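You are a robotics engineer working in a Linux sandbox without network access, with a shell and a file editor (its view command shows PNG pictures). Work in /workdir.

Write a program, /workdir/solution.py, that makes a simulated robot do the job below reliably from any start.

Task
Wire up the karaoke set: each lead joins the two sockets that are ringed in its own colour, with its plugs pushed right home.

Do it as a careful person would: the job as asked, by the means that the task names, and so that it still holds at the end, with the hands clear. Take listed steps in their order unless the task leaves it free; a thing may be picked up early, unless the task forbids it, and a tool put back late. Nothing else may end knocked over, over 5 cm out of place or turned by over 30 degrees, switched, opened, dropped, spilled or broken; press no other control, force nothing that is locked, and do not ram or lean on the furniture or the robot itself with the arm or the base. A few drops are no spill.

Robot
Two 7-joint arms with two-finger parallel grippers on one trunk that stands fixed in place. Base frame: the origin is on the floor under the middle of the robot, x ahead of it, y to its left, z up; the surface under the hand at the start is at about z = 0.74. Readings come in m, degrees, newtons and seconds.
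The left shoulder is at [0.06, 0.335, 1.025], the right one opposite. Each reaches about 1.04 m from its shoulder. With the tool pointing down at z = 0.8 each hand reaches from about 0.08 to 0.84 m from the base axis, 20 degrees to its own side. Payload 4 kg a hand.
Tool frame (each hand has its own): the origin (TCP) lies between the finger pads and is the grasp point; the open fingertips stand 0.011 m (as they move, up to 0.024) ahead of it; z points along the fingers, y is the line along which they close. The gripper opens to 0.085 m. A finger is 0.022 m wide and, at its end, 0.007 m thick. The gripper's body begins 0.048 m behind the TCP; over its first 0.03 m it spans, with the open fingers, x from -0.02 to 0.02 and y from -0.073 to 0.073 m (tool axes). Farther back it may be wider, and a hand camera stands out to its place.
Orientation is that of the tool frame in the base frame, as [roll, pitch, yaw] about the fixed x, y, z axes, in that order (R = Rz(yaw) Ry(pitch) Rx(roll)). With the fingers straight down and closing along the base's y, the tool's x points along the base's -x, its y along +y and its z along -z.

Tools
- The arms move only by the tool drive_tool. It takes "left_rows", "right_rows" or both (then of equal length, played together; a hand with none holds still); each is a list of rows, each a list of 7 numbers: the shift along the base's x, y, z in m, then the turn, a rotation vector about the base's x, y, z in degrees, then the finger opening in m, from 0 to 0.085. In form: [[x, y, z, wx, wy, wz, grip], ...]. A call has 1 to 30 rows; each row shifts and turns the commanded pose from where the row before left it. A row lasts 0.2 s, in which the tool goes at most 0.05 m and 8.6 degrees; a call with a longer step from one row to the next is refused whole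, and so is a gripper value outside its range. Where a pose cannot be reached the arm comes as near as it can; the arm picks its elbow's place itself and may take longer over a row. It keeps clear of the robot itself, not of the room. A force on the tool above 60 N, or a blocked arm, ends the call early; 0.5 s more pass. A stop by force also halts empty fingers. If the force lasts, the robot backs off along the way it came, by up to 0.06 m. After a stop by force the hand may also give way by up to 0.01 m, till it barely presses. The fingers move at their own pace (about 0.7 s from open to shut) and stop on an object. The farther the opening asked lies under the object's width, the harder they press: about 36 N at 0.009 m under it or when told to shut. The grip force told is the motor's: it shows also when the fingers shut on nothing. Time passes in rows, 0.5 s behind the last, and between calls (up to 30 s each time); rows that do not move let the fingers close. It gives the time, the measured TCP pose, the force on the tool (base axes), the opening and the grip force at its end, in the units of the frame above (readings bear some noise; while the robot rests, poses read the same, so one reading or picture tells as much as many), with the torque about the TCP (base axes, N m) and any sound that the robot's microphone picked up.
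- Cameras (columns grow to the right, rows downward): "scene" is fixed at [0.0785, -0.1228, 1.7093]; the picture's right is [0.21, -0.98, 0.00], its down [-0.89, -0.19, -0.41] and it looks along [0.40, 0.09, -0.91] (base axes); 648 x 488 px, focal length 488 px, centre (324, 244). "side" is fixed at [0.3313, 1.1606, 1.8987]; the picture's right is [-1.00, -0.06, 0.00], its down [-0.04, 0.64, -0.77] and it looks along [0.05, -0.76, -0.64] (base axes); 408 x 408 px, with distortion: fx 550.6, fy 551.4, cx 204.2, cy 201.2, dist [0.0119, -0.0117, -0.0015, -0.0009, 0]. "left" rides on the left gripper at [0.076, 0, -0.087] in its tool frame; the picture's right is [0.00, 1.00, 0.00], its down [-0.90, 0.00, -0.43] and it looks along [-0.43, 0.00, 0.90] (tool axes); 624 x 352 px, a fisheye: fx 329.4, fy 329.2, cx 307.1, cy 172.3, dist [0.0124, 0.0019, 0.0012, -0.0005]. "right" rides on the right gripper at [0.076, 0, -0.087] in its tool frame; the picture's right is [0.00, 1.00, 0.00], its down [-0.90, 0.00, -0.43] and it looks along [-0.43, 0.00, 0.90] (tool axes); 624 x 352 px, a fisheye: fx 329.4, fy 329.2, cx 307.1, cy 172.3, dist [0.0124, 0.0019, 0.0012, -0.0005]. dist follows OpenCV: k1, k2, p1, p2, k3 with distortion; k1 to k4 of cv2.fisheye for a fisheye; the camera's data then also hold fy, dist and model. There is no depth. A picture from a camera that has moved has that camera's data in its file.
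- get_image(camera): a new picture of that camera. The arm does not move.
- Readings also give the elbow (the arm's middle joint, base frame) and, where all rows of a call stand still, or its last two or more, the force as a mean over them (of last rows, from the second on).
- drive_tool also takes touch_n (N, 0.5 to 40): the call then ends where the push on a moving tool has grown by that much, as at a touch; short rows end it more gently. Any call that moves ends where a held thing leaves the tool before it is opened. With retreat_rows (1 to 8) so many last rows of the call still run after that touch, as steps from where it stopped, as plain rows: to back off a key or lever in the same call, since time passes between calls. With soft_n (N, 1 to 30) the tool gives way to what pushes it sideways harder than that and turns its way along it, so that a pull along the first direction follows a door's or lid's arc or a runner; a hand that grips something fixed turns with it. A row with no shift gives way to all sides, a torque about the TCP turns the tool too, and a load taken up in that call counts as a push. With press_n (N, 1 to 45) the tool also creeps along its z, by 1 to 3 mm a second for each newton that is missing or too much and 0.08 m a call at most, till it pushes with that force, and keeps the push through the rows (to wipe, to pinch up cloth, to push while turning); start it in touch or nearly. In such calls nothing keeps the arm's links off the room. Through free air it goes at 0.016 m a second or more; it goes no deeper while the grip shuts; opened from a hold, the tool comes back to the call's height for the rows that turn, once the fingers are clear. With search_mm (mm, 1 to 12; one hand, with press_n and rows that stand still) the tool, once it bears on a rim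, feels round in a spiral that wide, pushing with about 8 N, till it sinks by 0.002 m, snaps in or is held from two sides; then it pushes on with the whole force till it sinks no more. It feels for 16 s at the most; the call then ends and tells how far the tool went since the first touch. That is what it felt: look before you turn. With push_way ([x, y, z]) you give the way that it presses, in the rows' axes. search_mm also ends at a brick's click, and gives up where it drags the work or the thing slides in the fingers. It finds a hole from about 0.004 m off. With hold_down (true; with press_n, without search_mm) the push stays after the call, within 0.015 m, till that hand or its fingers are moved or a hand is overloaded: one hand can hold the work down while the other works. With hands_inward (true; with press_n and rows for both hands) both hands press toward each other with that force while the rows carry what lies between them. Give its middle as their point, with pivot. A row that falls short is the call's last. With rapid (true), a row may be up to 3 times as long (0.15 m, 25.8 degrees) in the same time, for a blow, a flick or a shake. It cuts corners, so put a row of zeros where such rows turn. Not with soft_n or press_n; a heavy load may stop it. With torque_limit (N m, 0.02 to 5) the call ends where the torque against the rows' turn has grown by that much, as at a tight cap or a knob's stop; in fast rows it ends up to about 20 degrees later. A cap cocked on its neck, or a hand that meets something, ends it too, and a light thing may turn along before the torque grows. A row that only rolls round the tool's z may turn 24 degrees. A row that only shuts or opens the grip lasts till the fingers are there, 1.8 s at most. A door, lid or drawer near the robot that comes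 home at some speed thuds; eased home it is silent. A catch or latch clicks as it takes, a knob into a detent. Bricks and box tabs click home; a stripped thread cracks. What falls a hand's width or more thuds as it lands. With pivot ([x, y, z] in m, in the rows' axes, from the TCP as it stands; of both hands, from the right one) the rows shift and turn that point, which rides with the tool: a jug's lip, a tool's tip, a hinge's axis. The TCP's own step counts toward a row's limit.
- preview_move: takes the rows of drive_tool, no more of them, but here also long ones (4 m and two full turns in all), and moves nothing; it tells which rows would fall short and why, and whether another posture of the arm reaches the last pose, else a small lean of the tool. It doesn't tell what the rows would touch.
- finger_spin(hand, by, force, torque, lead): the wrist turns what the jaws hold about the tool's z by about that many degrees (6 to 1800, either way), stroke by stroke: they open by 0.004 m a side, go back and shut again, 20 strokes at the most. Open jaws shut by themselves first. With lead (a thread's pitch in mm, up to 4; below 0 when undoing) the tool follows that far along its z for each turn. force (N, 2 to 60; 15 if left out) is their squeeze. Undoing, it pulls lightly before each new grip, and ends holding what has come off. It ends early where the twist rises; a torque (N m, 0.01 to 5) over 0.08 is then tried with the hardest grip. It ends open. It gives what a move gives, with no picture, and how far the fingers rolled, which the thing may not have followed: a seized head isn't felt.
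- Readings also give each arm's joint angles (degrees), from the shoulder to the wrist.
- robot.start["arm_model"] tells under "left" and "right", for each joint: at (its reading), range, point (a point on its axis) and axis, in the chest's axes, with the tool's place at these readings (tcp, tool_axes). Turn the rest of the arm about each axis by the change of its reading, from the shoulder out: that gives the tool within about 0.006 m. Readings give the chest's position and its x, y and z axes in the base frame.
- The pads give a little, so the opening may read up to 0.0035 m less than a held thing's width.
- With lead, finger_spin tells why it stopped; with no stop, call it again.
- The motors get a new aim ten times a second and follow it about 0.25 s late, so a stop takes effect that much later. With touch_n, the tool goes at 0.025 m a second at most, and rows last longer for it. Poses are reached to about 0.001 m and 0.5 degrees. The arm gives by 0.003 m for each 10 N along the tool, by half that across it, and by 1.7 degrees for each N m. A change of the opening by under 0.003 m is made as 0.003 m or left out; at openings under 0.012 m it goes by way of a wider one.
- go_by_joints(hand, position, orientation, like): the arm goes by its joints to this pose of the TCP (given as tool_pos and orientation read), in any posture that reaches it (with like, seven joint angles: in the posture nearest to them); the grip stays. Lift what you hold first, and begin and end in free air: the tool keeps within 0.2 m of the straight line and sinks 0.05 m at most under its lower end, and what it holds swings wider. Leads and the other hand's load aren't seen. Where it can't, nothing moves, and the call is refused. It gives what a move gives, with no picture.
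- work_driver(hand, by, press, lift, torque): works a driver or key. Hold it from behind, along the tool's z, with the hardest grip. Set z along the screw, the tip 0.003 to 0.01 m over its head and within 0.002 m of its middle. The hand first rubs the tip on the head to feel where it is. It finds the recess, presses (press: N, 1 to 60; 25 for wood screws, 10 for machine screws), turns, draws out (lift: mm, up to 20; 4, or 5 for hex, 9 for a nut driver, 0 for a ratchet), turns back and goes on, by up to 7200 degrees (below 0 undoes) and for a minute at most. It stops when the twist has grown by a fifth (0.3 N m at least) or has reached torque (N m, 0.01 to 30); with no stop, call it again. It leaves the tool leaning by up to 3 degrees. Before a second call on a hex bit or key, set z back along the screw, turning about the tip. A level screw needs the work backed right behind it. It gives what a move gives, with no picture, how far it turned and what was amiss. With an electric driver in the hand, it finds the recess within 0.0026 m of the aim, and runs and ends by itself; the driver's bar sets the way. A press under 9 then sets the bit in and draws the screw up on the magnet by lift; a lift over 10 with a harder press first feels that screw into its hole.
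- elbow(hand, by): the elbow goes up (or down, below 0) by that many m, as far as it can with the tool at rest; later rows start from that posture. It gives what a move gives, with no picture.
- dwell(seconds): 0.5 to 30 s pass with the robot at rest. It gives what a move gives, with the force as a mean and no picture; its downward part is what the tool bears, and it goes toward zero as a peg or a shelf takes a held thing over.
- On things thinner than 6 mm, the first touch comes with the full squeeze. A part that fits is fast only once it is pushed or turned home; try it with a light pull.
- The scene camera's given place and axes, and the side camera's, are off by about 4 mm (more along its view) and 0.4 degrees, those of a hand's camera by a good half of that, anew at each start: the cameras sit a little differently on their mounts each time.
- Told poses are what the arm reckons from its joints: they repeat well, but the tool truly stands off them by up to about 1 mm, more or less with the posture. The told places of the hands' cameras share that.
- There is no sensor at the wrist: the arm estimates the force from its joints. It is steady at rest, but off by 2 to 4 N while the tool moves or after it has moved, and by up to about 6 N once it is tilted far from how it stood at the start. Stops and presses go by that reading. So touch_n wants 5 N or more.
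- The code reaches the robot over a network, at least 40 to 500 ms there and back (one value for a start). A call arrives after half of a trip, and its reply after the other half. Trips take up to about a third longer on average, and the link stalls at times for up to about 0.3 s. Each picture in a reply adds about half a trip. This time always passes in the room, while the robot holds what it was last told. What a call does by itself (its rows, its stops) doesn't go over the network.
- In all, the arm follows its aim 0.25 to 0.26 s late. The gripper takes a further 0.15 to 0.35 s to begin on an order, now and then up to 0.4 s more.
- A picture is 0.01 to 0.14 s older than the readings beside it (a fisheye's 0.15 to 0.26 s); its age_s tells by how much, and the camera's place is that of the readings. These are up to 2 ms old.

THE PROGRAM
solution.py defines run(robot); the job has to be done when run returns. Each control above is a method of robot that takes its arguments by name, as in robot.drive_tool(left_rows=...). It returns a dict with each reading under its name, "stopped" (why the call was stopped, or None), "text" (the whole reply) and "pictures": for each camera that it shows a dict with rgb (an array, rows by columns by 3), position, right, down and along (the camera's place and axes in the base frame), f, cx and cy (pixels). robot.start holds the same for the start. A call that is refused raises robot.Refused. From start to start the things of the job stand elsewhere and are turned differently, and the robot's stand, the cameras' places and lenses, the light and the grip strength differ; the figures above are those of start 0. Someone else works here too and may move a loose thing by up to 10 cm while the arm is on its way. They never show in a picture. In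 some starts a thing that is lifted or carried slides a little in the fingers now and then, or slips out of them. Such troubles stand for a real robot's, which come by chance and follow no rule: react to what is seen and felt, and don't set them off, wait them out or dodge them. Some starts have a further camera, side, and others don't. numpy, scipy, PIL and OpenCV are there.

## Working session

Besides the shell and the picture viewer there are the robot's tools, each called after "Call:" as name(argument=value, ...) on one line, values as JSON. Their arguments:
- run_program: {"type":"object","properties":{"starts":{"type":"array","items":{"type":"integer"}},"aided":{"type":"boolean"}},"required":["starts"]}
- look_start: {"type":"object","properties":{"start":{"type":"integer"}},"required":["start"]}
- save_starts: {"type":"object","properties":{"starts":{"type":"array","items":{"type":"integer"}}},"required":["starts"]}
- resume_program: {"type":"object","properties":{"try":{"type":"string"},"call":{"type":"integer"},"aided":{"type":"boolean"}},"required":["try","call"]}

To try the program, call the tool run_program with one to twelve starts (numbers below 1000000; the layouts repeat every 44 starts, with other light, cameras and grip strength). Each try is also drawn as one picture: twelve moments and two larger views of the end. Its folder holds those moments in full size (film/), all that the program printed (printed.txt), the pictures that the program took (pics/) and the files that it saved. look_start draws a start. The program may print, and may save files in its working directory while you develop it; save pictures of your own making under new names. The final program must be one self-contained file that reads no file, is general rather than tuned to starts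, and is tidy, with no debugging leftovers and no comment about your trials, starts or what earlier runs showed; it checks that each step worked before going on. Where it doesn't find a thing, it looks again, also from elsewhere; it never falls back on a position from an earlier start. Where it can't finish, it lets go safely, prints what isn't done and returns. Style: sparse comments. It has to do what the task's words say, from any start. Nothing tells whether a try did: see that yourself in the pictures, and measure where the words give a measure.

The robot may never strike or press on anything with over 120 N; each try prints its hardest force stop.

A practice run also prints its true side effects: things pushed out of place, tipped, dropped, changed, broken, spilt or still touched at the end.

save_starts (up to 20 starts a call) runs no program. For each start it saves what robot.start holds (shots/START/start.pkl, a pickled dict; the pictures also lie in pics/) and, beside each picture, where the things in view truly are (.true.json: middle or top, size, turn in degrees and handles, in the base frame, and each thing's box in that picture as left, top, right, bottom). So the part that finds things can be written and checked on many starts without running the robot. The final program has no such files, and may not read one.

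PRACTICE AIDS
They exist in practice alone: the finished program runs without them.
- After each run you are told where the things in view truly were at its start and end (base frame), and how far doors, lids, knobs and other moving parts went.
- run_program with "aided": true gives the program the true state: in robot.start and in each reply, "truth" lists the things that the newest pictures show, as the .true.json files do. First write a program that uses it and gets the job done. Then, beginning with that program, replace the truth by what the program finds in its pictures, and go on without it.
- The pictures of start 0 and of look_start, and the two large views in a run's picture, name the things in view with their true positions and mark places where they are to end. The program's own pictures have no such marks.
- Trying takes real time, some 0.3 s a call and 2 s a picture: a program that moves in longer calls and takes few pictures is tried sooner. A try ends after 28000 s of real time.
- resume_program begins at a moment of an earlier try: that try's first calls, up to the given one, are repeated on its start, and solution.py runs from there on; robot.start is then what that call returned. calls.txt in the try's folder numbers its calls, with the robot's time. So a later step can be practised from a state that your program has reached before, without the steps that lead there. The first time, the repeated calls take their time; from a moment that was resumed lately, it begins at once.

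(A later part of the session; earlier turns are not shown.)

Call:
run_program(starts=[95,96,97,98,99,100,101,102,40,41,42,43])

```text
start 95: the program ran to its end; ended at 658 s after 355 calls; force stops 0; side effects: none; picture: runs/035_start95/film.png
truly, at the start (base frame, m): yellow lead middle [0.579, 0.198, 0.743]; yellow plug middle [0.54, 0.062, 0.746], turned -6.0 degrees; yellow plug middle [0.596, 0.059, 0.746], turned -2.0 degrees; white lead middle [0.479, 0.187, 0.743]; white plug middle [0.395, 0.071, 0.746], turned -28.0 degrees; white plug middle [0.447, 0.052, 0.746], turned -21.0 degrees; red lead middle [0.514, -0.148, 0.743]; red plug middle [0.532, -0.009, 0.746], turned -19.0 degrees; red plug middle [0.584, -0.026, 0.746], turned -19.0 degrees; blue lead middle [0.581, -0.292, 0.743]; blue plug middle [0.563, -0.148, 0.747], turned 6.0 degrees; blue plug middle [0.618, -0.143, 0.747], turned 6.0 degrees; powered speaker middle [0.735, -0.195, 0.865], turned -90.0 degrees; desk microphone middle [0.681, -0.362, 0.876], turned -112.0 degrees; small screen middle [0.731, 0.2, 0.853], turned -87.0 degrees; disc player middle [0.735, 0.0, 0.777], turned -90.0 degrees
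truly, at the end (base frame, m): yellow lead middle [0.521, 0.125, 0.758]; yellow plug middle [0.647, 0.171, 0.782], turned 89.0 degrees; yellow plug middle [0.645, 0.056, 0.781], turned 90.0 degrees; white lead middle [0.524, -0.071, 0.761]; white plug middle [0.646, 0.0, 0.781], turned 91.0 degrees; white plug middle [0.647, -0.142, 0.782], turned 90.0 degrees; red lead middle [0.514, -0.128, 0.757]; red plug middle [0.647, -0.054, 0.782], turned -90.0 degrees; red plug middle [0.647, -0.194, 0.781], turned -90.0 degrees; blue lead middle [0.524, -0.32, 0.759]; blue plug middle [0.657, -0.37, 0.782], turned -90.0 degrees; blue plug middle [0.657, -0.246, 0.782], turned -90.0 degrees; powered speaker middle [0.736, -0.194, 0.865], turned -90.0 degrees; small screen middle [0.736, 0.201, 0.853], turned -90.0 degrees; desk microphone middle [0.736, -0.37, 0.876], turned -90.0 degrees

start 96: the program ran to its end; ended at 547 s after 336 calls; force stops 0; side effects: none; picture: runs/035_start96/film.png
truly, at the start (base frame, m): yellow lead middle [0.581, 0.143, 0.743]; yellow plug middle [0.589, 0.002, 0.746], turned 15.0 degrees; yellow plug middle [0.643, 0.016, 0.746], turned 15.0 degrees; white lead middle [0.466, 0.116, 0.743]; white plug middle [0.483, -0.024, 0.746], turned 18.0 degrees; white plug middle [0.535, -0.006, 0.746], turned 18.0 degrees; red lead middle [0.447, -0.349, 0.743]; red plug middle [0.441, -0.208, 0.746], turned -9.0 degrees; red plug middle [0.495, -0.217, 0.746], turned -9.0 degrees; blue lead middle [0.635, -0.398, 0.743]; blue plug middle [0.61, -0.261, 0.747], turned 16.0 degrees; blue plug middle [0.663, -0.246, 0.747], turned 16.0 degrees; powered speaker middle [0.785, -0.245, 0.865], turned -90.0 degrees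; desk microphone middle [0.737, -0.406, 0.876], turned -110.0 degrees; small screen middle [0.785, 0.14, 0.853], turned -90.0 degrees
truly, at the end (base frame, m): yellow lead middle [0.562, 0.064, 0.76]; yellow plug middle [0.697, 0.006, 0.782], turned 89.0 degrees; yellow plug middle [0.697, 0.11, 0.782], turned 90.0 degrees; white lead middle [0.564, -0.118, 0.759]; white plug middle [0.697, -0.193, 0.782], turned 91.0 degrees; white plug middle [0.696, -0.05, 0.782], turned 90.0 degrees; red lead middle [0.575, -0.18, 0.759]; red plug middle [0.697, -0.245, 0.782], turned -90.0 degrees; red plug middle [0.697, -0.105, 0.782], turned -89.0 degrees; blue lead middle [0.575, -0.372, 0.758]; blue plug middle [0.707, -0.415, 0.782], turned -90.0 degrees; blue plug middle [0.706, -0.297, 0.782], turned -90.0 degrees; powered speaker middle [0.786, -0.245, 0.865], turned -90.0 degrees; desk microphone middle [0.786, -0.415, 0.876], turned -90.0 degrees

start 97: the program ran to its end; ended at 543 s after 310 calls; force stops 0; side effects: none; picture: runs/035_start97/film.png
truly, at the start (base frame, m): yellow lead middle [0.547, 0.227, 0.743]; yellow plug middle [0.54, 0.086, 0.746], turned 9.0 degrees; yellow plug middle [0.594, 0.094, 0.746], turned 9.0 degrees; white lead middle [0.364, 0.233, 0.739]; white plug middle [0.387, 0.094, 0.746], turned 22.0 degrees; white plug middle [0.438, 0.114, 0.746], turned 22.0 degrees; red lead middle [0.474, -0.136, 0.743]; red plug middle [0.493, 0.003, 0.746], turned -19.0 degrees; red plug middle [0.545, -0.015, 0.746], turned -19.0 degrees; blue lead middle [0.523, -0.347, 0.743]; blue plug middle [0.528, -0.197, 0.747], turned -12.0 degrees; blue plug middle [0.581, -0.208, 0.747], turned -12.0 degrees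; powered speaker middle [0.735, -0.195, 0.865], turned -90.0 degrees; desk microphone middle [0.706, -0.341, 0.876], turned -94.0 degrees; disc player middle [0.735, 0.0, 0.777], turned -90.0 degrees; small screen middle [0.735, 0.19, 0.853], turned -90.0 degrees
truly, at the end (base frame, m): yellow lead middle [0.511, 0.114, 0.759]; yellow plug middle [0.646, 0.055, 0.782], turned 90.0 degrees; yellow plug middle [0.646, 0.16, 0.782], turned 89.0 degrees; white lead middle [0.525, -0.067, 0.759]; white plug middle [0.646, 0.0, 0.781], turned 91.0 degrees; white plug middle [0.646, -0.142, 0.781], turned 89.0 degrees; red lead middle [0.513, -0.128, 0.758]; red plug middle [0.647, -0.055, 0.782], turned -90.0 degrees; red plug middle [0.646, -0.194, 0.781], turned -91.0 degrees; blue lead middle [0.519, -0.305, 0.759]; blue plug middle [0.656, -0.341, 0.782], turned -90.0 degrees; blue plug middle [0.655, -0.247, 0.782], turned -90.0 degrees; powered speaker middle [0.736, -0.195, 0.865], turned -90.0 degrees; small screen middle [0.735, 0.19, 0.853], turned -90.0 degrees; desk microphone middle [0.736, -0.341, 0.876], turned -90.0 degrees

start 98: the program ran to its end; ended at 679 s after 357 calls; force stops 0; side effects: none; picture: runs/035_start98/film.png
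truly, at the start (base frame, m): yellow lead middle [0.631, 0.108, 0.743]; yellow plug middle [0.571, -0.016, 0.746], turned -17.0 degrees; yellow plug middle [0.624, -0.032, 0.746], turned -17.0 degrees; white lead middle [0.602, 0.207, 0.743]; white plug middle [0.539, 0.082, 0.746], turned -15.0 degrees; white plug middle [0.592, 0.067, 0.746], turned -15.0 degrees; red lead middle [0.555, -0.331, 0.743]; red plug middle [0.454, -0.233, 0.746], turned 35.0 degrees; red plug middle [0.5, -0.202, 0.746], turned 35.0 degrees; blue lead middle [0.623, -0.427, 0.744]; blue plug middle [0.607, -0.277, 0.748], turned -3.0 degrees; blue plug middle [0.662, -0.281, 0.747], turned -5.0 degrees; small screen middle [0.766, 0.147, 0.853], turned -90.0 degrees; powered speaker middle [0.785, -0.245, 0.865], turned -90.0 degrees
truly, at the end (base frame, m): yellow lead middle [0.563, 0.063, 0.757]; yellow plug middle [0.697, 0.005, 0.781], turned 90.0 degrees; yellow plug middle [0.697, 0.116, 0.782], turned 90.0 degrees; white lead middle [0.575, -0.115, 0.759]; white plug middle [0.697, -0.051, 0.781], turned 91.0 degrees; white plug middle [0.695, -0.192, 0.782], turned 88.0 degrees; red lead middle [0.574, -0.18, 0.758]; red plug middle [0.694, -0.245, 0.782], turned -90.0 degrees; red plug middle [0.696, -0.106, 0.781], turned -89.0 degrees; blue lead middle [0.571, -0.36, 0.76]; blue plug middle [0.706, -0.41, 0.782], turned -90.0 degrees; blue plug middle [0.706, -0.297, 0.782], turned -90.0 degrees; powered speaker middle [0.785, -0.245, 0.865], turned -90.0 degrees; desk microphone middle [0.786, -0.41, 0.876], turned -90.0 degrees

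start 99: the program ran to its end; ended at 570 s after 318 calls; force stops 0; side effects: none; picture: runs/035_start99/film.png
truly, at the start (base frame, m): yellow lead middle [0.552, 0.255, 0.743]; yellow plug middle [0.504, 0.122, 0.746], turned -9.0 degrees; yellow plug middle [0.558, 0.114, 0.746], turned -9.0 degrees; white lead middle [0.462, 0.17, 0.743]; white plug middle [0.437, 0.037, 0.746], turned -7.0 degrees; white plug middle [0.492, 0.03, 0.746], turned -7.0 degrees; red lead middle [0.486, -0.193, 0.743]; red plug middle [0.392, -0.088, 0.746], turned 30.0 degrees; red plug middle [0.44, -0.06, 0.746], turned 30.0 degrees; blue lead middle [0.611, -0.29, 0.772]; blue plug middle [0.573, -0.154, 0.747], turned 4.0 degrees; blue plug middle [0.629, -0.15, 0.747], turned 4.0 degrees; powered speaker middle [0.731, -0.197, 0.865], turned -89.0 degrees; desk microphone middle [0.703, -0.345, 0.876], turned -88.0 degrees; small screen middle [0.735, 0.19, 0.853], turned -90.0 degrees
truly, at the end (base frame, m): yellow lead middle [0.512, 0.116, 0.758]; yellow plug middle [0.646, 0.055, 0.781], turned 90.0 degrees; yellow plug middle [0.647, 0.16, 0.782], turned 90.0 degrees; white lead middle [0.514, -0.078, 0.759]; white plug middle [0.647, -0.145, 0.782], turned 90.0 degrees; white plug middle [0.647, 0.0, 0.782], turned 90.0 degrees; red lead middle [0.524, -0.13, 0.758]; red plug middle [0.645, -0.197, 0.781], turned -91.0 degrees; red plug middle [0.645, -0.056, 0.781], turned -90.0 degrees; blue lead middle [0.528, -0.307, 0.759]; blue plug middle [0.657, -0.249, 0.782], turned 91.0 degrees; blue plug middle [0.656, -0.344, 0.782], turned 90.0 degrees; powered speaker middle [0.736, -0.197, 0.865], turned -90.0 degrees; small screen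 middle [0.736, 0.19, 0.853], turned -90.0 degrees; desk microphone middle [0.736, -0.344, 0.876], turned -90.0 degrees

start 100: the program ran to its end; ended at 890 s after 421 calls; force stops 0; side effects: none; picture: runs/035_start100/film.png
truly, at the start (base frame, m): yellow lead middle [0.472, 0.185, 0.743]; yellow plug middle [0.521, 0.054, 0.747], turned 32.0 degrees; yellow plug middle [0.568, 0.081, 0.747], turned 29.0 degrees; white lead middle [0.517, 0.124, 0.743]; white plug middle [0.497, -0.014, 0.746], turned 3.0 degrees; white plug middle [0.552, -0.013, 0.746], turned 2.0 degrees; red lead middle [0.569, -0.354, 0.743]; red plug middle [0.482, -0.243, 0.746], turned 27.0 degrees; red plug middle [0.531, -0.219, 0.746], turned 27.0 degrees; blue lead middle [0.606, -0.276, 0.744]; blue plug middle [0.571, -0.14, 0.747], turned 17.0 degrees; blue plug middle [0.624, -0.125, 0.747], turned 17.0 degrees; small screen middle [0.735, 0.19, 0.853], turned -90.0 degrees; powered speaker middle [0.735, -0.195, 0.865], turned -90.0 degrees; desk microphone middle [0.711, -0.354, 0.876], turned -103.0 degrees; disc player middle [0.735, 0.0, 0.777], turned -90.0 degrees
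truly, at the end (base frame, m): yellow lead middle [0.514, 0.113, 0.759]; yellow plug middle [0.646, 0.055, 0.781], turned 91.0 degrees; yellow plug middle [0.647, 0.16, 0.782], turned 90.0 degrees; white lead middle [0.514, -0.061, 0.759]; white plug middle [0.647, -0.142, 0.782], turned 89.0 degrees; white plug middle [0.646, 0.0, 0.782], turned 90.0 degrees; red lead middle [0.514, -0.129, 0.758]; red plug middle [0.647, -0.055, 0.782], turned -90.0 degrees; red plug middle [0.647, -0.195, 0.782], turned -90.0 degrees; blue lead middle [0.525, -0.315, 0.76]; blue plug middle [0.656, -0.356, 0.782], turned -90.0 degrees; blue plug middle [0.657, -0.247, 0.782], turned -90.0 degrees; powered speaker middle [0.736, -0.195, 0.865], turned -90.0 degrees; small screen middle [0.736, 0.19, 0.853], turned -90.0 degrees; desk microphone middle [0.736, -0.356, 0.876], turned -90.0 degrees
the fingers came down on something

start 101: the program ran to its end; ended at 637 s after 364 calls; force stops 0; side effects: none; picture: runs/035_start101/film.png
truly, at the start (base frame, m): yellow lead middle [0.485, 0.202, 0.743]; yellow plug middle [0.449, 0.066, 0.746], turned -4.0 degrees; yellow plug middle [0.504, 0.062, 0.746], turned -4.0 degrees; white lead middle [0.337, 0.133, 0.743]; white plug middle [0.336, -0.008, 0.746], turned 11.0 degrees; white plug middle [0.39, 0.002, 0.746], turned 11.0 degrees; red lead middle [0.383, -0.239, 0.743]; red plug middle [0.331, -0.109, 0.746], turned 10.0 degrees; red plug middle [0.385, -0.099, 0.746], turned 10.0 degrees; blue lead middle [0.489, -0.215, 0.743]; blue plug middle [0.433, -0.075, 0.747], turned 11.0 degrees; blue plug middle [0.487, -0.064, 0.747], turned 11.0 degrees; powered speaker middle [0.678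, -0.247, 0.865], turned -90.0 degrees; small screen middle [0.677, 0.147, 0.853], turned -90.0 degrees; desk microphone middle [0.675, -0.423, 0.876], turned -112.0 degrees; disc player middle [0.685, -0.05, 0.777], turned -90.0 degrees
truly, at the end (base frame, m): yellow lead middle [0.462, 0.067, 0.757]; yellow plug middle [0.596, 0.006, 0.781], turned 90.0 degrees; yellow plug middle [0.596, 0.117, 0.781], turned 90.0 degrees; white lead middle [0.475, -0.12, 0.759]; white plug middle [0.596, -0.05, 0.781], turned 90.0 degrees; white plug middle [0.596, -0.195, 0.781], turned 91.0 degrees; red lead middle [0.475, -0.18, 0.758]; red plug middle [0.597, -0.246, 0.782], turned -91.0 degrees; red plug middle [0.595, -0.105, 0.781], turned -90.0 degrees; blue lead middle [0.463, -0.375, 0.759]; blue plug middle [0.606, -0.299, 0.782], turned -90.0 degrees; blue plug middle [0.606, -0.445, 0.782], turned -90.0 degrees; powered speaker middle [0.686, -0.247, 0.865], turned -90.0 degrees; small screen middle [0.686, 0.146, 0.853], turned -90.0 degrees

start 102: the program ran to its end; ended at 582 s after 315 calls; force stops 0; side effects: none; picture: runs/035_start102/film.png
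truly, at the start (base frame, m): yellow lead middle [0.491, 0.081, 0.743]; yellow plug middle [0.524, -0.056, 0.746], turned 25.0 degrees; yellow plug middle [0.574, -0.033, 0.746], turned 25.0 degrees; white lead middle [0.294, -0.005, 0.728]; white plug middle [0.341, -0.136, 0.746], turned 35.0 degrees; white plug middle [0.387, -0.104, 0.746], turned 36.0 degrees; red lead middle [0.344, -0.42, 0.743]; red plug middle [0.379, -0.284, 0.746], turned -25.0 degrees; red plug middle [0.428, -0.308, 0.746], turned -25.0 degrees; blue lead middle [0.47, -0.343, 0.743]; blue plug middle [0.459, -0.193, 0.747], turned -6.0 degrees; blue plug middle [0.513, -0.198, 0.747], turned -6.0 degrees; powered speaker middle [0.665, -0.297, 0.865], turned -92.0 degrees; small screen middle [0.681, 0.106, 0.853], turned -86.0 degrees; desk microphone middle [0.652, -0.448, 0.876], turned -96.0 degrees; disc player middle [0.685, -0.1, 0.777], turned -90.0 degrees
truly, at the end (base frame, m): yellow lead middle [0.463, 0.021, 0.758]; yellow plug middle [0.597, -0.045, 0.781], turned 91.0 degrees; yellow plug middle [0.597, 0.078, 0.782], turned 90.0 degrees; white lead middle [0.476, -0.17, 0.76]; white plug middle [0.596, -0.1, 0.782], turned 92.0 degrees; white plug middle [0.597, -0.244, 0.782], turned 90.0 degrees; red lead middle [0.475, -0.225, 0.758]; red plug middle [0.595, -0.296, 0.782], turned -91.0 degrees; red plug middle [0.596, -0.155, 0.781], turned -89.0 degrees; blue lead middle [0.461, -0.4, 0.759]; blue plug middle [0.607, -0.348, 0.782], turned -90.0 degrees; blue plug middle [0.605, -0.445, 0.782], turned -90.0 degrees; powered speaker middle [0.686, -0.296, 0.865], turned -90.0 degrees; desk microphone middle [0.686, -0.445, 0.876], turned -90.0 degrees

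start 40: the program ran to its end; ended at 492 s after 304 calls; force stops 0; side effects: none; picture: runs/035_start40/film.png
truly, at the start (base frame, m): yellow lead middle [0.417, 0.114, 0.743]; yellow plug middle [0.412, -0.027, 0.746], turned 9.0 degrees; yellow plug middle [0.466, -0.018, 0.746], turned 9.0 degrees; white lead middle [0.323, 0.115, 0.743]; white plug middle [0.321, -0.026, 0.746], turned 11.0 degrees; white plug middle [0.375, -0.016, 0.746], turned 11.0 degrees; red lead middle [0.399, -0.262, 0.744]; red plug middle [0.326, -0.14, 0.747], turned 20.0 degrees; red plug middle [0.366, -0.129, 0.747], turned 22.0 degrees; blue lead middle [0.393, -0.235, 0.744]; blue plug middle [0.457, -0.099, 0.747], turned -35.0 degrees; blue plug middle [0.502, -0.131, 0.747], turned -35.0 degrees; powered speaker middle [0.635, -0.295, 0.865], turned -90.0 degrees; desk microphone middle [0.635, -0.438, 0.876], turned -90.0 degrees; small screen middle [0.635, 0.09, 0.853], turned -90.0 degrees; disc player middle [0.635, -0.1, 0.777], turned -90.0 degrees
truly, at the end (base frame, m): yellow lead middle [0.412, 0.014, 0.757]; yellow plug middle [0.546, -0.044, 0.781], turned 90.0 degrees; yellow plug middle [0.546, 0.06, 0.781], turned 90.0 degrees; white lead middle [0.414, -0.167, 0.759]; white plug middle [0.547, -0.243, 0.782], turned 90.0 degrees; white plug middle [0.546, -0.1, 0.782], turned 90.0 degrees; red lead middle [0.44, -0.27, 0.759]; red plug middle [0.547, -0.294, 0.782], turned -91.0 degrees; red plug middle [0.547, -0.155, 0.782], turned -88.0 degrees; blue lead middle [0.429, -0.341, 0.758]; blue plug middle [0.556, -0.347, 0.782], turned -90.0 degrees; blue plug middle [0.556, -0.438, 0.782], turned -90.0 degrees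; powered speaker middle [0.636, -0.295, 0.865], turned -90.0 degrees; small screen middle [0.636, 0.09, 0.853], turned -90.0 degrees; desk microphone middle [0.636, -0.438, 0.876], turned -90.0 degrees

start 41: the program ran to its end; ended at 753 s after 351 calls; force stops 0; side effects: none; picture: runs/035_start41/film.png
truly, at the start (base frame, m): yellow lead middle [0.513, 0.07, 0.743]; yellow plug middle [0.502, -0.067, 0.746], turned 0.0 degrees; yellow plug middle [0.559, -0.065, 0.746], turned 11.0 degrees; white lead middle [0.406, 0.059, 0.743]; white plug middle [0.369, -0.087, 0.746], turned -12.0 degrees; white plug middle [0.435, -0.067, 0.746], turned -10.0 degrees; red lead middle [0.405, -0.346, 0.744]; red plug middle [0.363, -0.212, 0.746], turned 10.0 degrees; red plug middle [0.415, -0.206, 0.746], turned 4.0 degrees; blue lead middle [0.442, -0.396, 0.743]; blue plug middle [0.505, -0.261, 0.747], turned -31.0 degrees; blue plug middle [0.55, -0.29, 0.747], turned -33.0 degrees; small screen middle [0.678, 0.153, 0.853], turned -86.0 degrees; powered speaker middle [0.685, -0.245, 0.865], turned -90.0 degrees; disc player middle [0.685, -0.05, 0.777], turned -90.0 degrees; desk microphone middle [0.636, -0.414, 0.876], turned -111.0 degrees
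truly, at the end (base frame, m): yellow lead middle [0.462, 0.069, 0.758]; yellow plug middle [0.597, 0.005, 0.781], turned 90.0 degrees; yellow plug middle [0.596, 0.124, 0.781], turned 90.0 degrees; white lead middle [0.475, -0.119, 0.761]; white plug middle [0.597, -0.05, 0.782], turned 91.0 degrees; white plug middle [0.597, -0.193, 0.782], turned 90.0 degrees; red lead middle [0.465, -0.171, 0.757]; red plug middle [0.596, -0.105, 0.782], turned -90.0 degrees; red plug middle [0.596, -0.245, 0.781], turned -91.0 degrees; blue lead middle [0.463, -0.367, 0.759]; blue plug middle [0.607, -0.297, 0.782], turned -90.0 degrees; blue plug middle [0.607, -0.427, 0.782], turned -90.0 degrees; powered speaker middle [0.686, -0.245, 0.865], turned -90.0 degrees; small screen middle [0.686, 0.154, 0.853], turned -90.0 degrees; desk microphone middle [0.686, -0.427, 0.876], turned -90.0 degrees

start 42: the program ran to its end; ended at 696 s after 369 calls; force stops 0; side effects: none; picture: runs/035_start42/film.png
truly, at the start (base frame, m): yellow lead middle [0.502, 0.135, 0.744]; yellow plug middle [0.498, -0.004, 0.746], turned 7.0 degrees; yellow plug middle [0.554, 0.002, 0.746], turned 8.0 degrees; white lead middle [0.429, 0.202, 0.743]; white plug middle [0.394, 0.063, 0.746], turned -5.0 degrees; white plug middle [0.448, 0.066, 0.746], turned -4.0 degrees; red lead middle [0.374, -0.206, 0.742]; red plug middle [0.414, -0.071, 0.746], turned -28.0 degrees; red plug middle [0.463, -0.097, 0.746], turned -28.0 degrees; blue lead middle [0.551, -0.301, 0.743]; blue plug middle [0.574, -0.152, 0.747], turned -19.0 degrees; blue plug middle [0.626, -0.17, 0.747], turned -19.0 degrees; powered speaker middle [0.735, -0.245, 0.865], turned -90.0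 degrees; small screen middle [0.735, 0.14, 0.853], turned -90.0 degrees; desk microphone middle [0.711, -0.408, 0.876], turned -101.0 degrees; disc player middle [0.735, -0.05, 0.777], turned -90.0 degrees
truly, at the end (base frame, m): yellow lead middle [0.511, 0.063, 0.759]; yellow plug middle [0.645, 0.005, 0.782], turned 90.0 degrees; yellow plug middle [0.646, 0.11, 0.782], turned 91.0 degrees; white lead middle [0.529, -0.124, 0.759]; white plug middle [0.645, -0.05, 0.782], turned 90.0 degrees; white plug middle [0.647, -0.193, 0.781], turned 90.0 degrees; red lead middle [0.525, -0.179, 0.758]; red plug middle [0.646, -0.245, 0.782], turned -90.0 degrees; red plug middle [0.647, -0.105, 0.782], turned -90.0 degrees; blue lead middle [0.522, -0.362, 0.759]; blue plug middle [0.656, -0.411, 0.782], turned -90.0 degrees; blue plug middle [0.657, -0.297, 0.782], turned -90.0 degrees; powered speaker middle [0.736, -0.245, 0.865], turned -90.0 degrees; small screen middle [0.736, 0.14, 0.853], turned -90.0 degrees; desk microphone middle [0.736, -0.411, 0.876], turned -90.0 degrees

start 43: the program ran to its end; ended at 848 s after 445 calls; force stops 0; side effects: none; picture: runs/035_start43/film.png
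truly, at the start (base frame, m): yellow lead middle [0.561, 0.118, 0.743]; yellow plug middle [0.561, -0.022, 0.746], turned 11.0 degrees; yellow plug middle [0.615, -0.012, 0.746], turned 11.0 degrees; white lead middle [0.475, 0.189, 0.743]; white plug middle [0.434, 0.055, 0.746], turned -6.0 degrees; white plug middle [0.488, 0.049, 0.746], turned -6.0 degrees; red lead middle [0.45, -0.251, 0.743]; red plug middle [0.386, -0.125, 0.746], turned 16.0 degrees; red plug middle [0.439, -0.111, 0.746], turned 16.0 degrees; blue lead middle [0.615, -0.379, 0.743]; blue plug middle [0.563, -0.238, 0.747], turned 10.0 degrees; blue plug middle [0.617, -0.229, 0.747], turned 10.0 degrees; powered speaker middle [0.735, -0.195, 0.865], turned -90.0 degrees; desk microphone middle [0.727, -0.334, 0.876], turned -90.0 degrees; small screen middle [0.735, 0.19, 0.853], turned -90.0 degrees
truly, at the end (base frame, m): yellow lead middle [0.511, 0.112, 0.76]; yellow plug middle [0.646, 0.056, 0.783], turned 89.0 degrees; yellow plug middle [0.646, 0.16, 0.781], turned 90.0 degrees; white lead middle [0.513, -0.067, 0.757]; white plug middle [0.646, -0.143, 0.781], turned 91.0 degrees; white plug middle [0.646, 0.001, 0.781], turned 90.0 degrees; red lead middle [0.526, -0.128, 0.759]; red plug middle [0.647, -0.194, 0.782], turned -90.0 degrees; red plug middle [0.647, -0.055, 0.782], turned -89.0 degrees; blue lead middle [0.524, -0.267, 0.775]; blue plug middle [0.657, -0.334, 0.782], turned -90.0 degrees; blue plug middle [0.656, -0.246, 0.782], turned 90.0 degrees; powered speaker middle [0.736, -0.194, 0.865], turned -90.0 degrees; small screen middle [0.736, 0.19, 0.853], turned -90.0 degrees; desk microphone middle [0.736, -0.334, 0.876], turned -90.0 degrees
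a cable lies too near the blue plug
```

View /workdir/runs/035_start98/film.png

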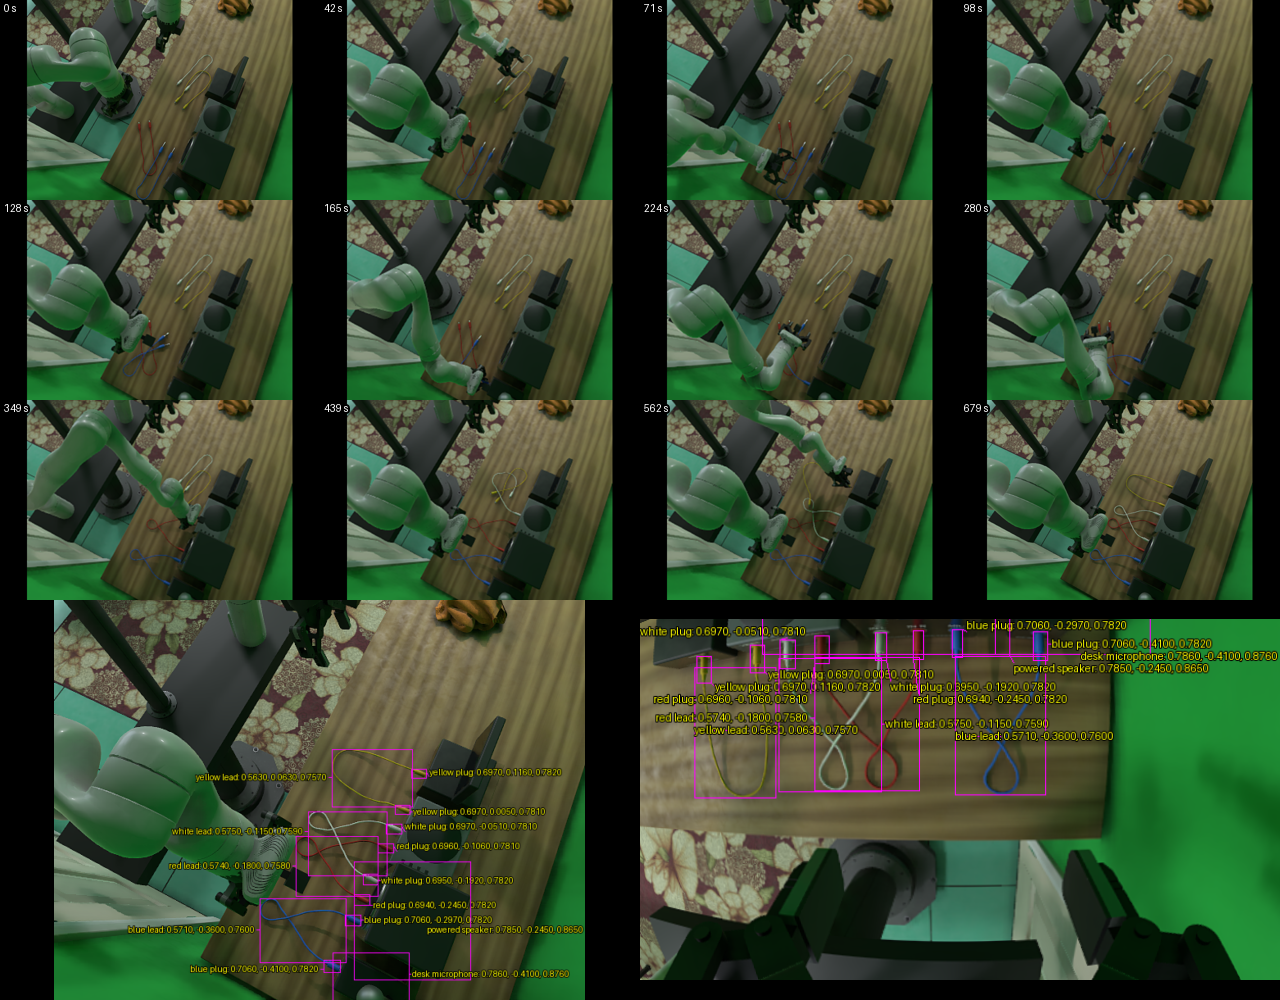

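```bash
cd /workdir && md5sum solution.py final_035.py; for s in 95 96 97 98 99 100 101 102 40 41 42 43; do echo "$s: $(cat runs/035_start$s/printed.txt | tr '\n' '|')"; done; ls runs/035_start98 runs/035_start98/pics | head -30; python - <<'E'
import cv2,numpy as np
t=[]
for s in (95,96,97,98,99,100,101,102,40,41,42,43):
    import glob
    f=sorted(glob.glob(f'/workdir/runs/035_start{s}/pics/*.png'))[-2:]
    ims=[cv2.imread(x) for x in f]
    im=np.hstack([cv2.resize(i[:260],(468,195),interpolation=cv2.INTER_AREA) for i in ims])
    cv2.putText(im,str(s),(4,20),0,0.7,(0,255,255),2); t.append(im)
cv2.imwrite('/workdir/v/ends.png',np.vstack([np.hstack(t[k:k+2]) for k in range(0,12,2)]))
E
```

```text
f3d216aada6a67f9111b01fe6064bc2f  solution.py
f3d216aada6a67f9111b01fe6064bc2f  final_035.py
95: 
96: 
97: 
98: 
99: 
100: the fingers came down on something|
101: 
102: 
40: 
41: 
42: 
43: a cable lies too near the blue plug|
runs/035_start98:
calls.txt
film
film.png
pics
printed.txt
solution.py

runs/035_start98/pics:
000_left.json
000_left.png
000_right.json
000_right.png
000_scene.json
000_scene.png
000_side.json
000_side.png
003_left.json
003_left.png
006_right.json
006_right.png
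013_left.json
013_left.png
023_left.json
023_left.png
029_right.json
029_right.png
042_right.json
042_right.png
045_left.json
```

View /workdir/v/ends.png

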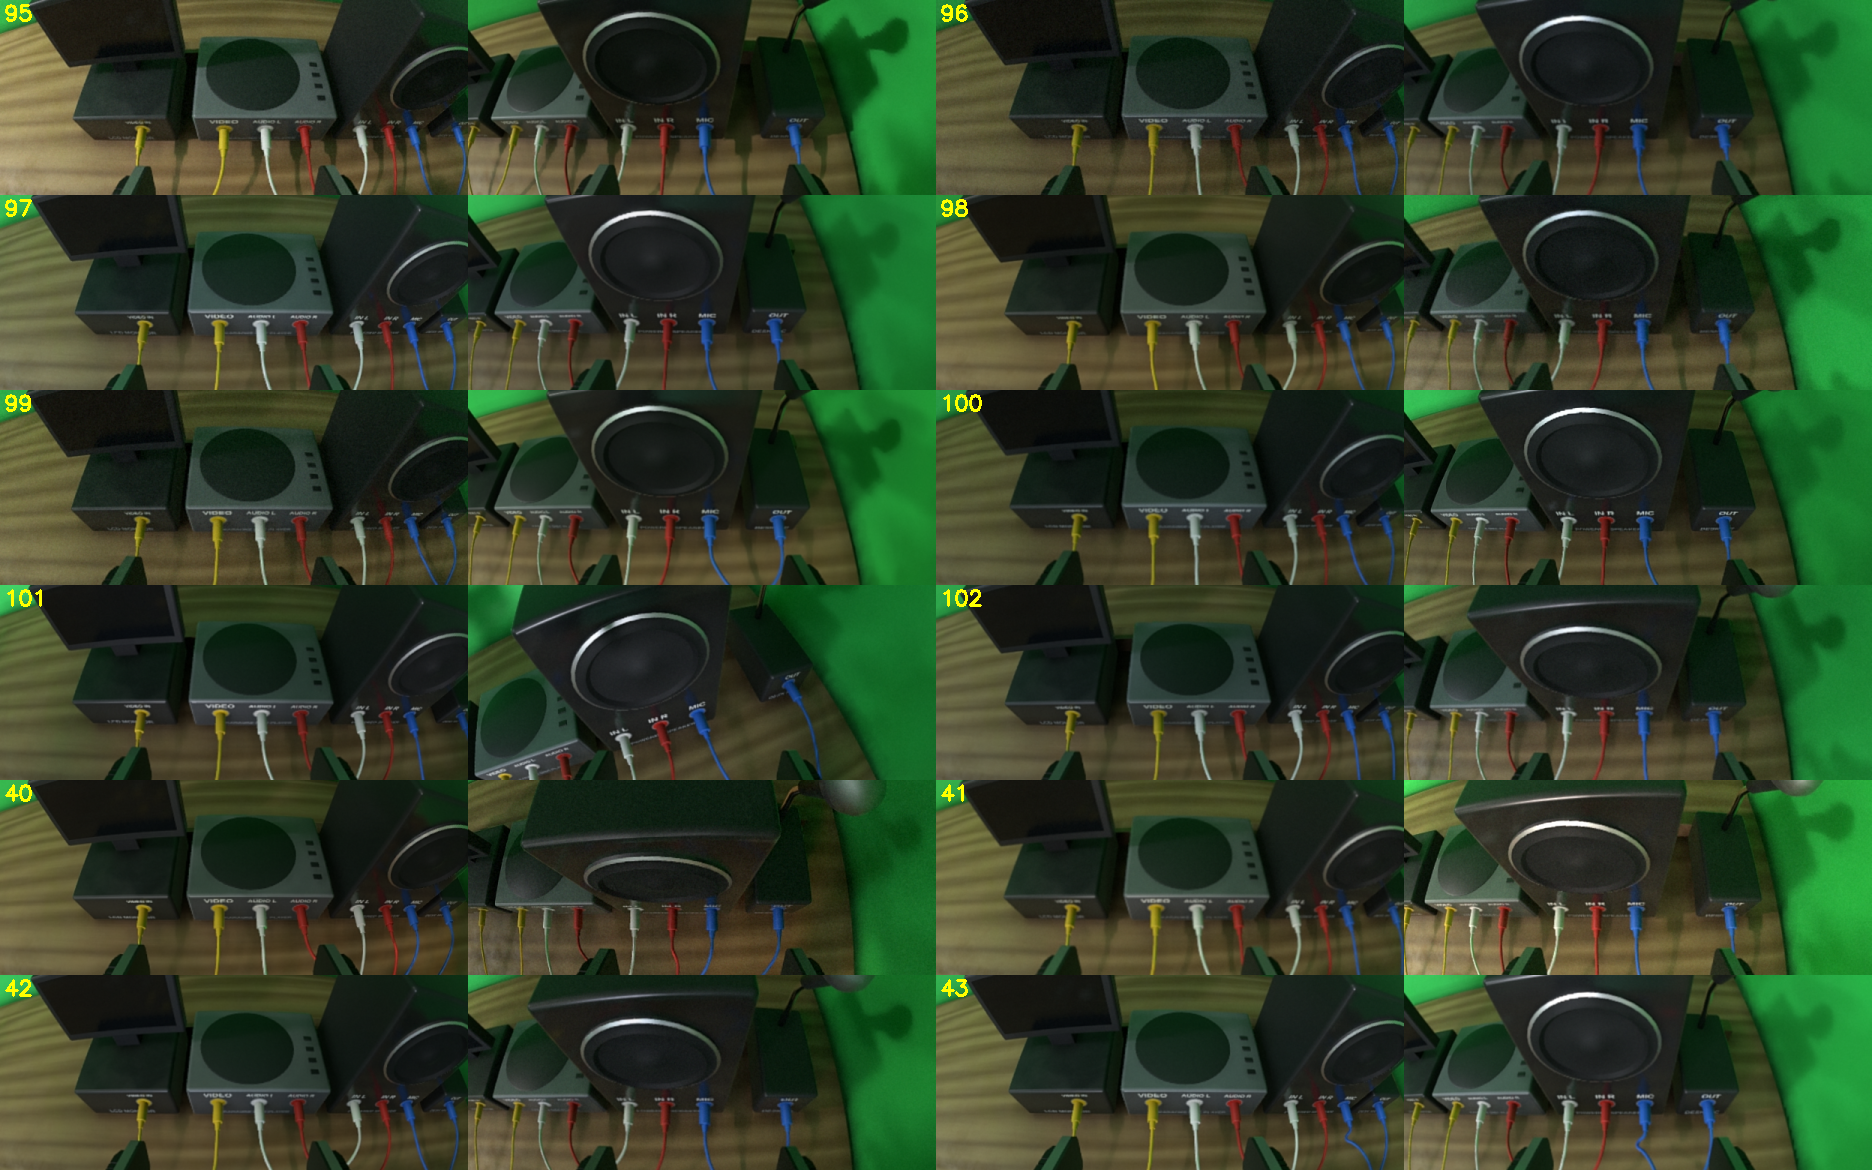

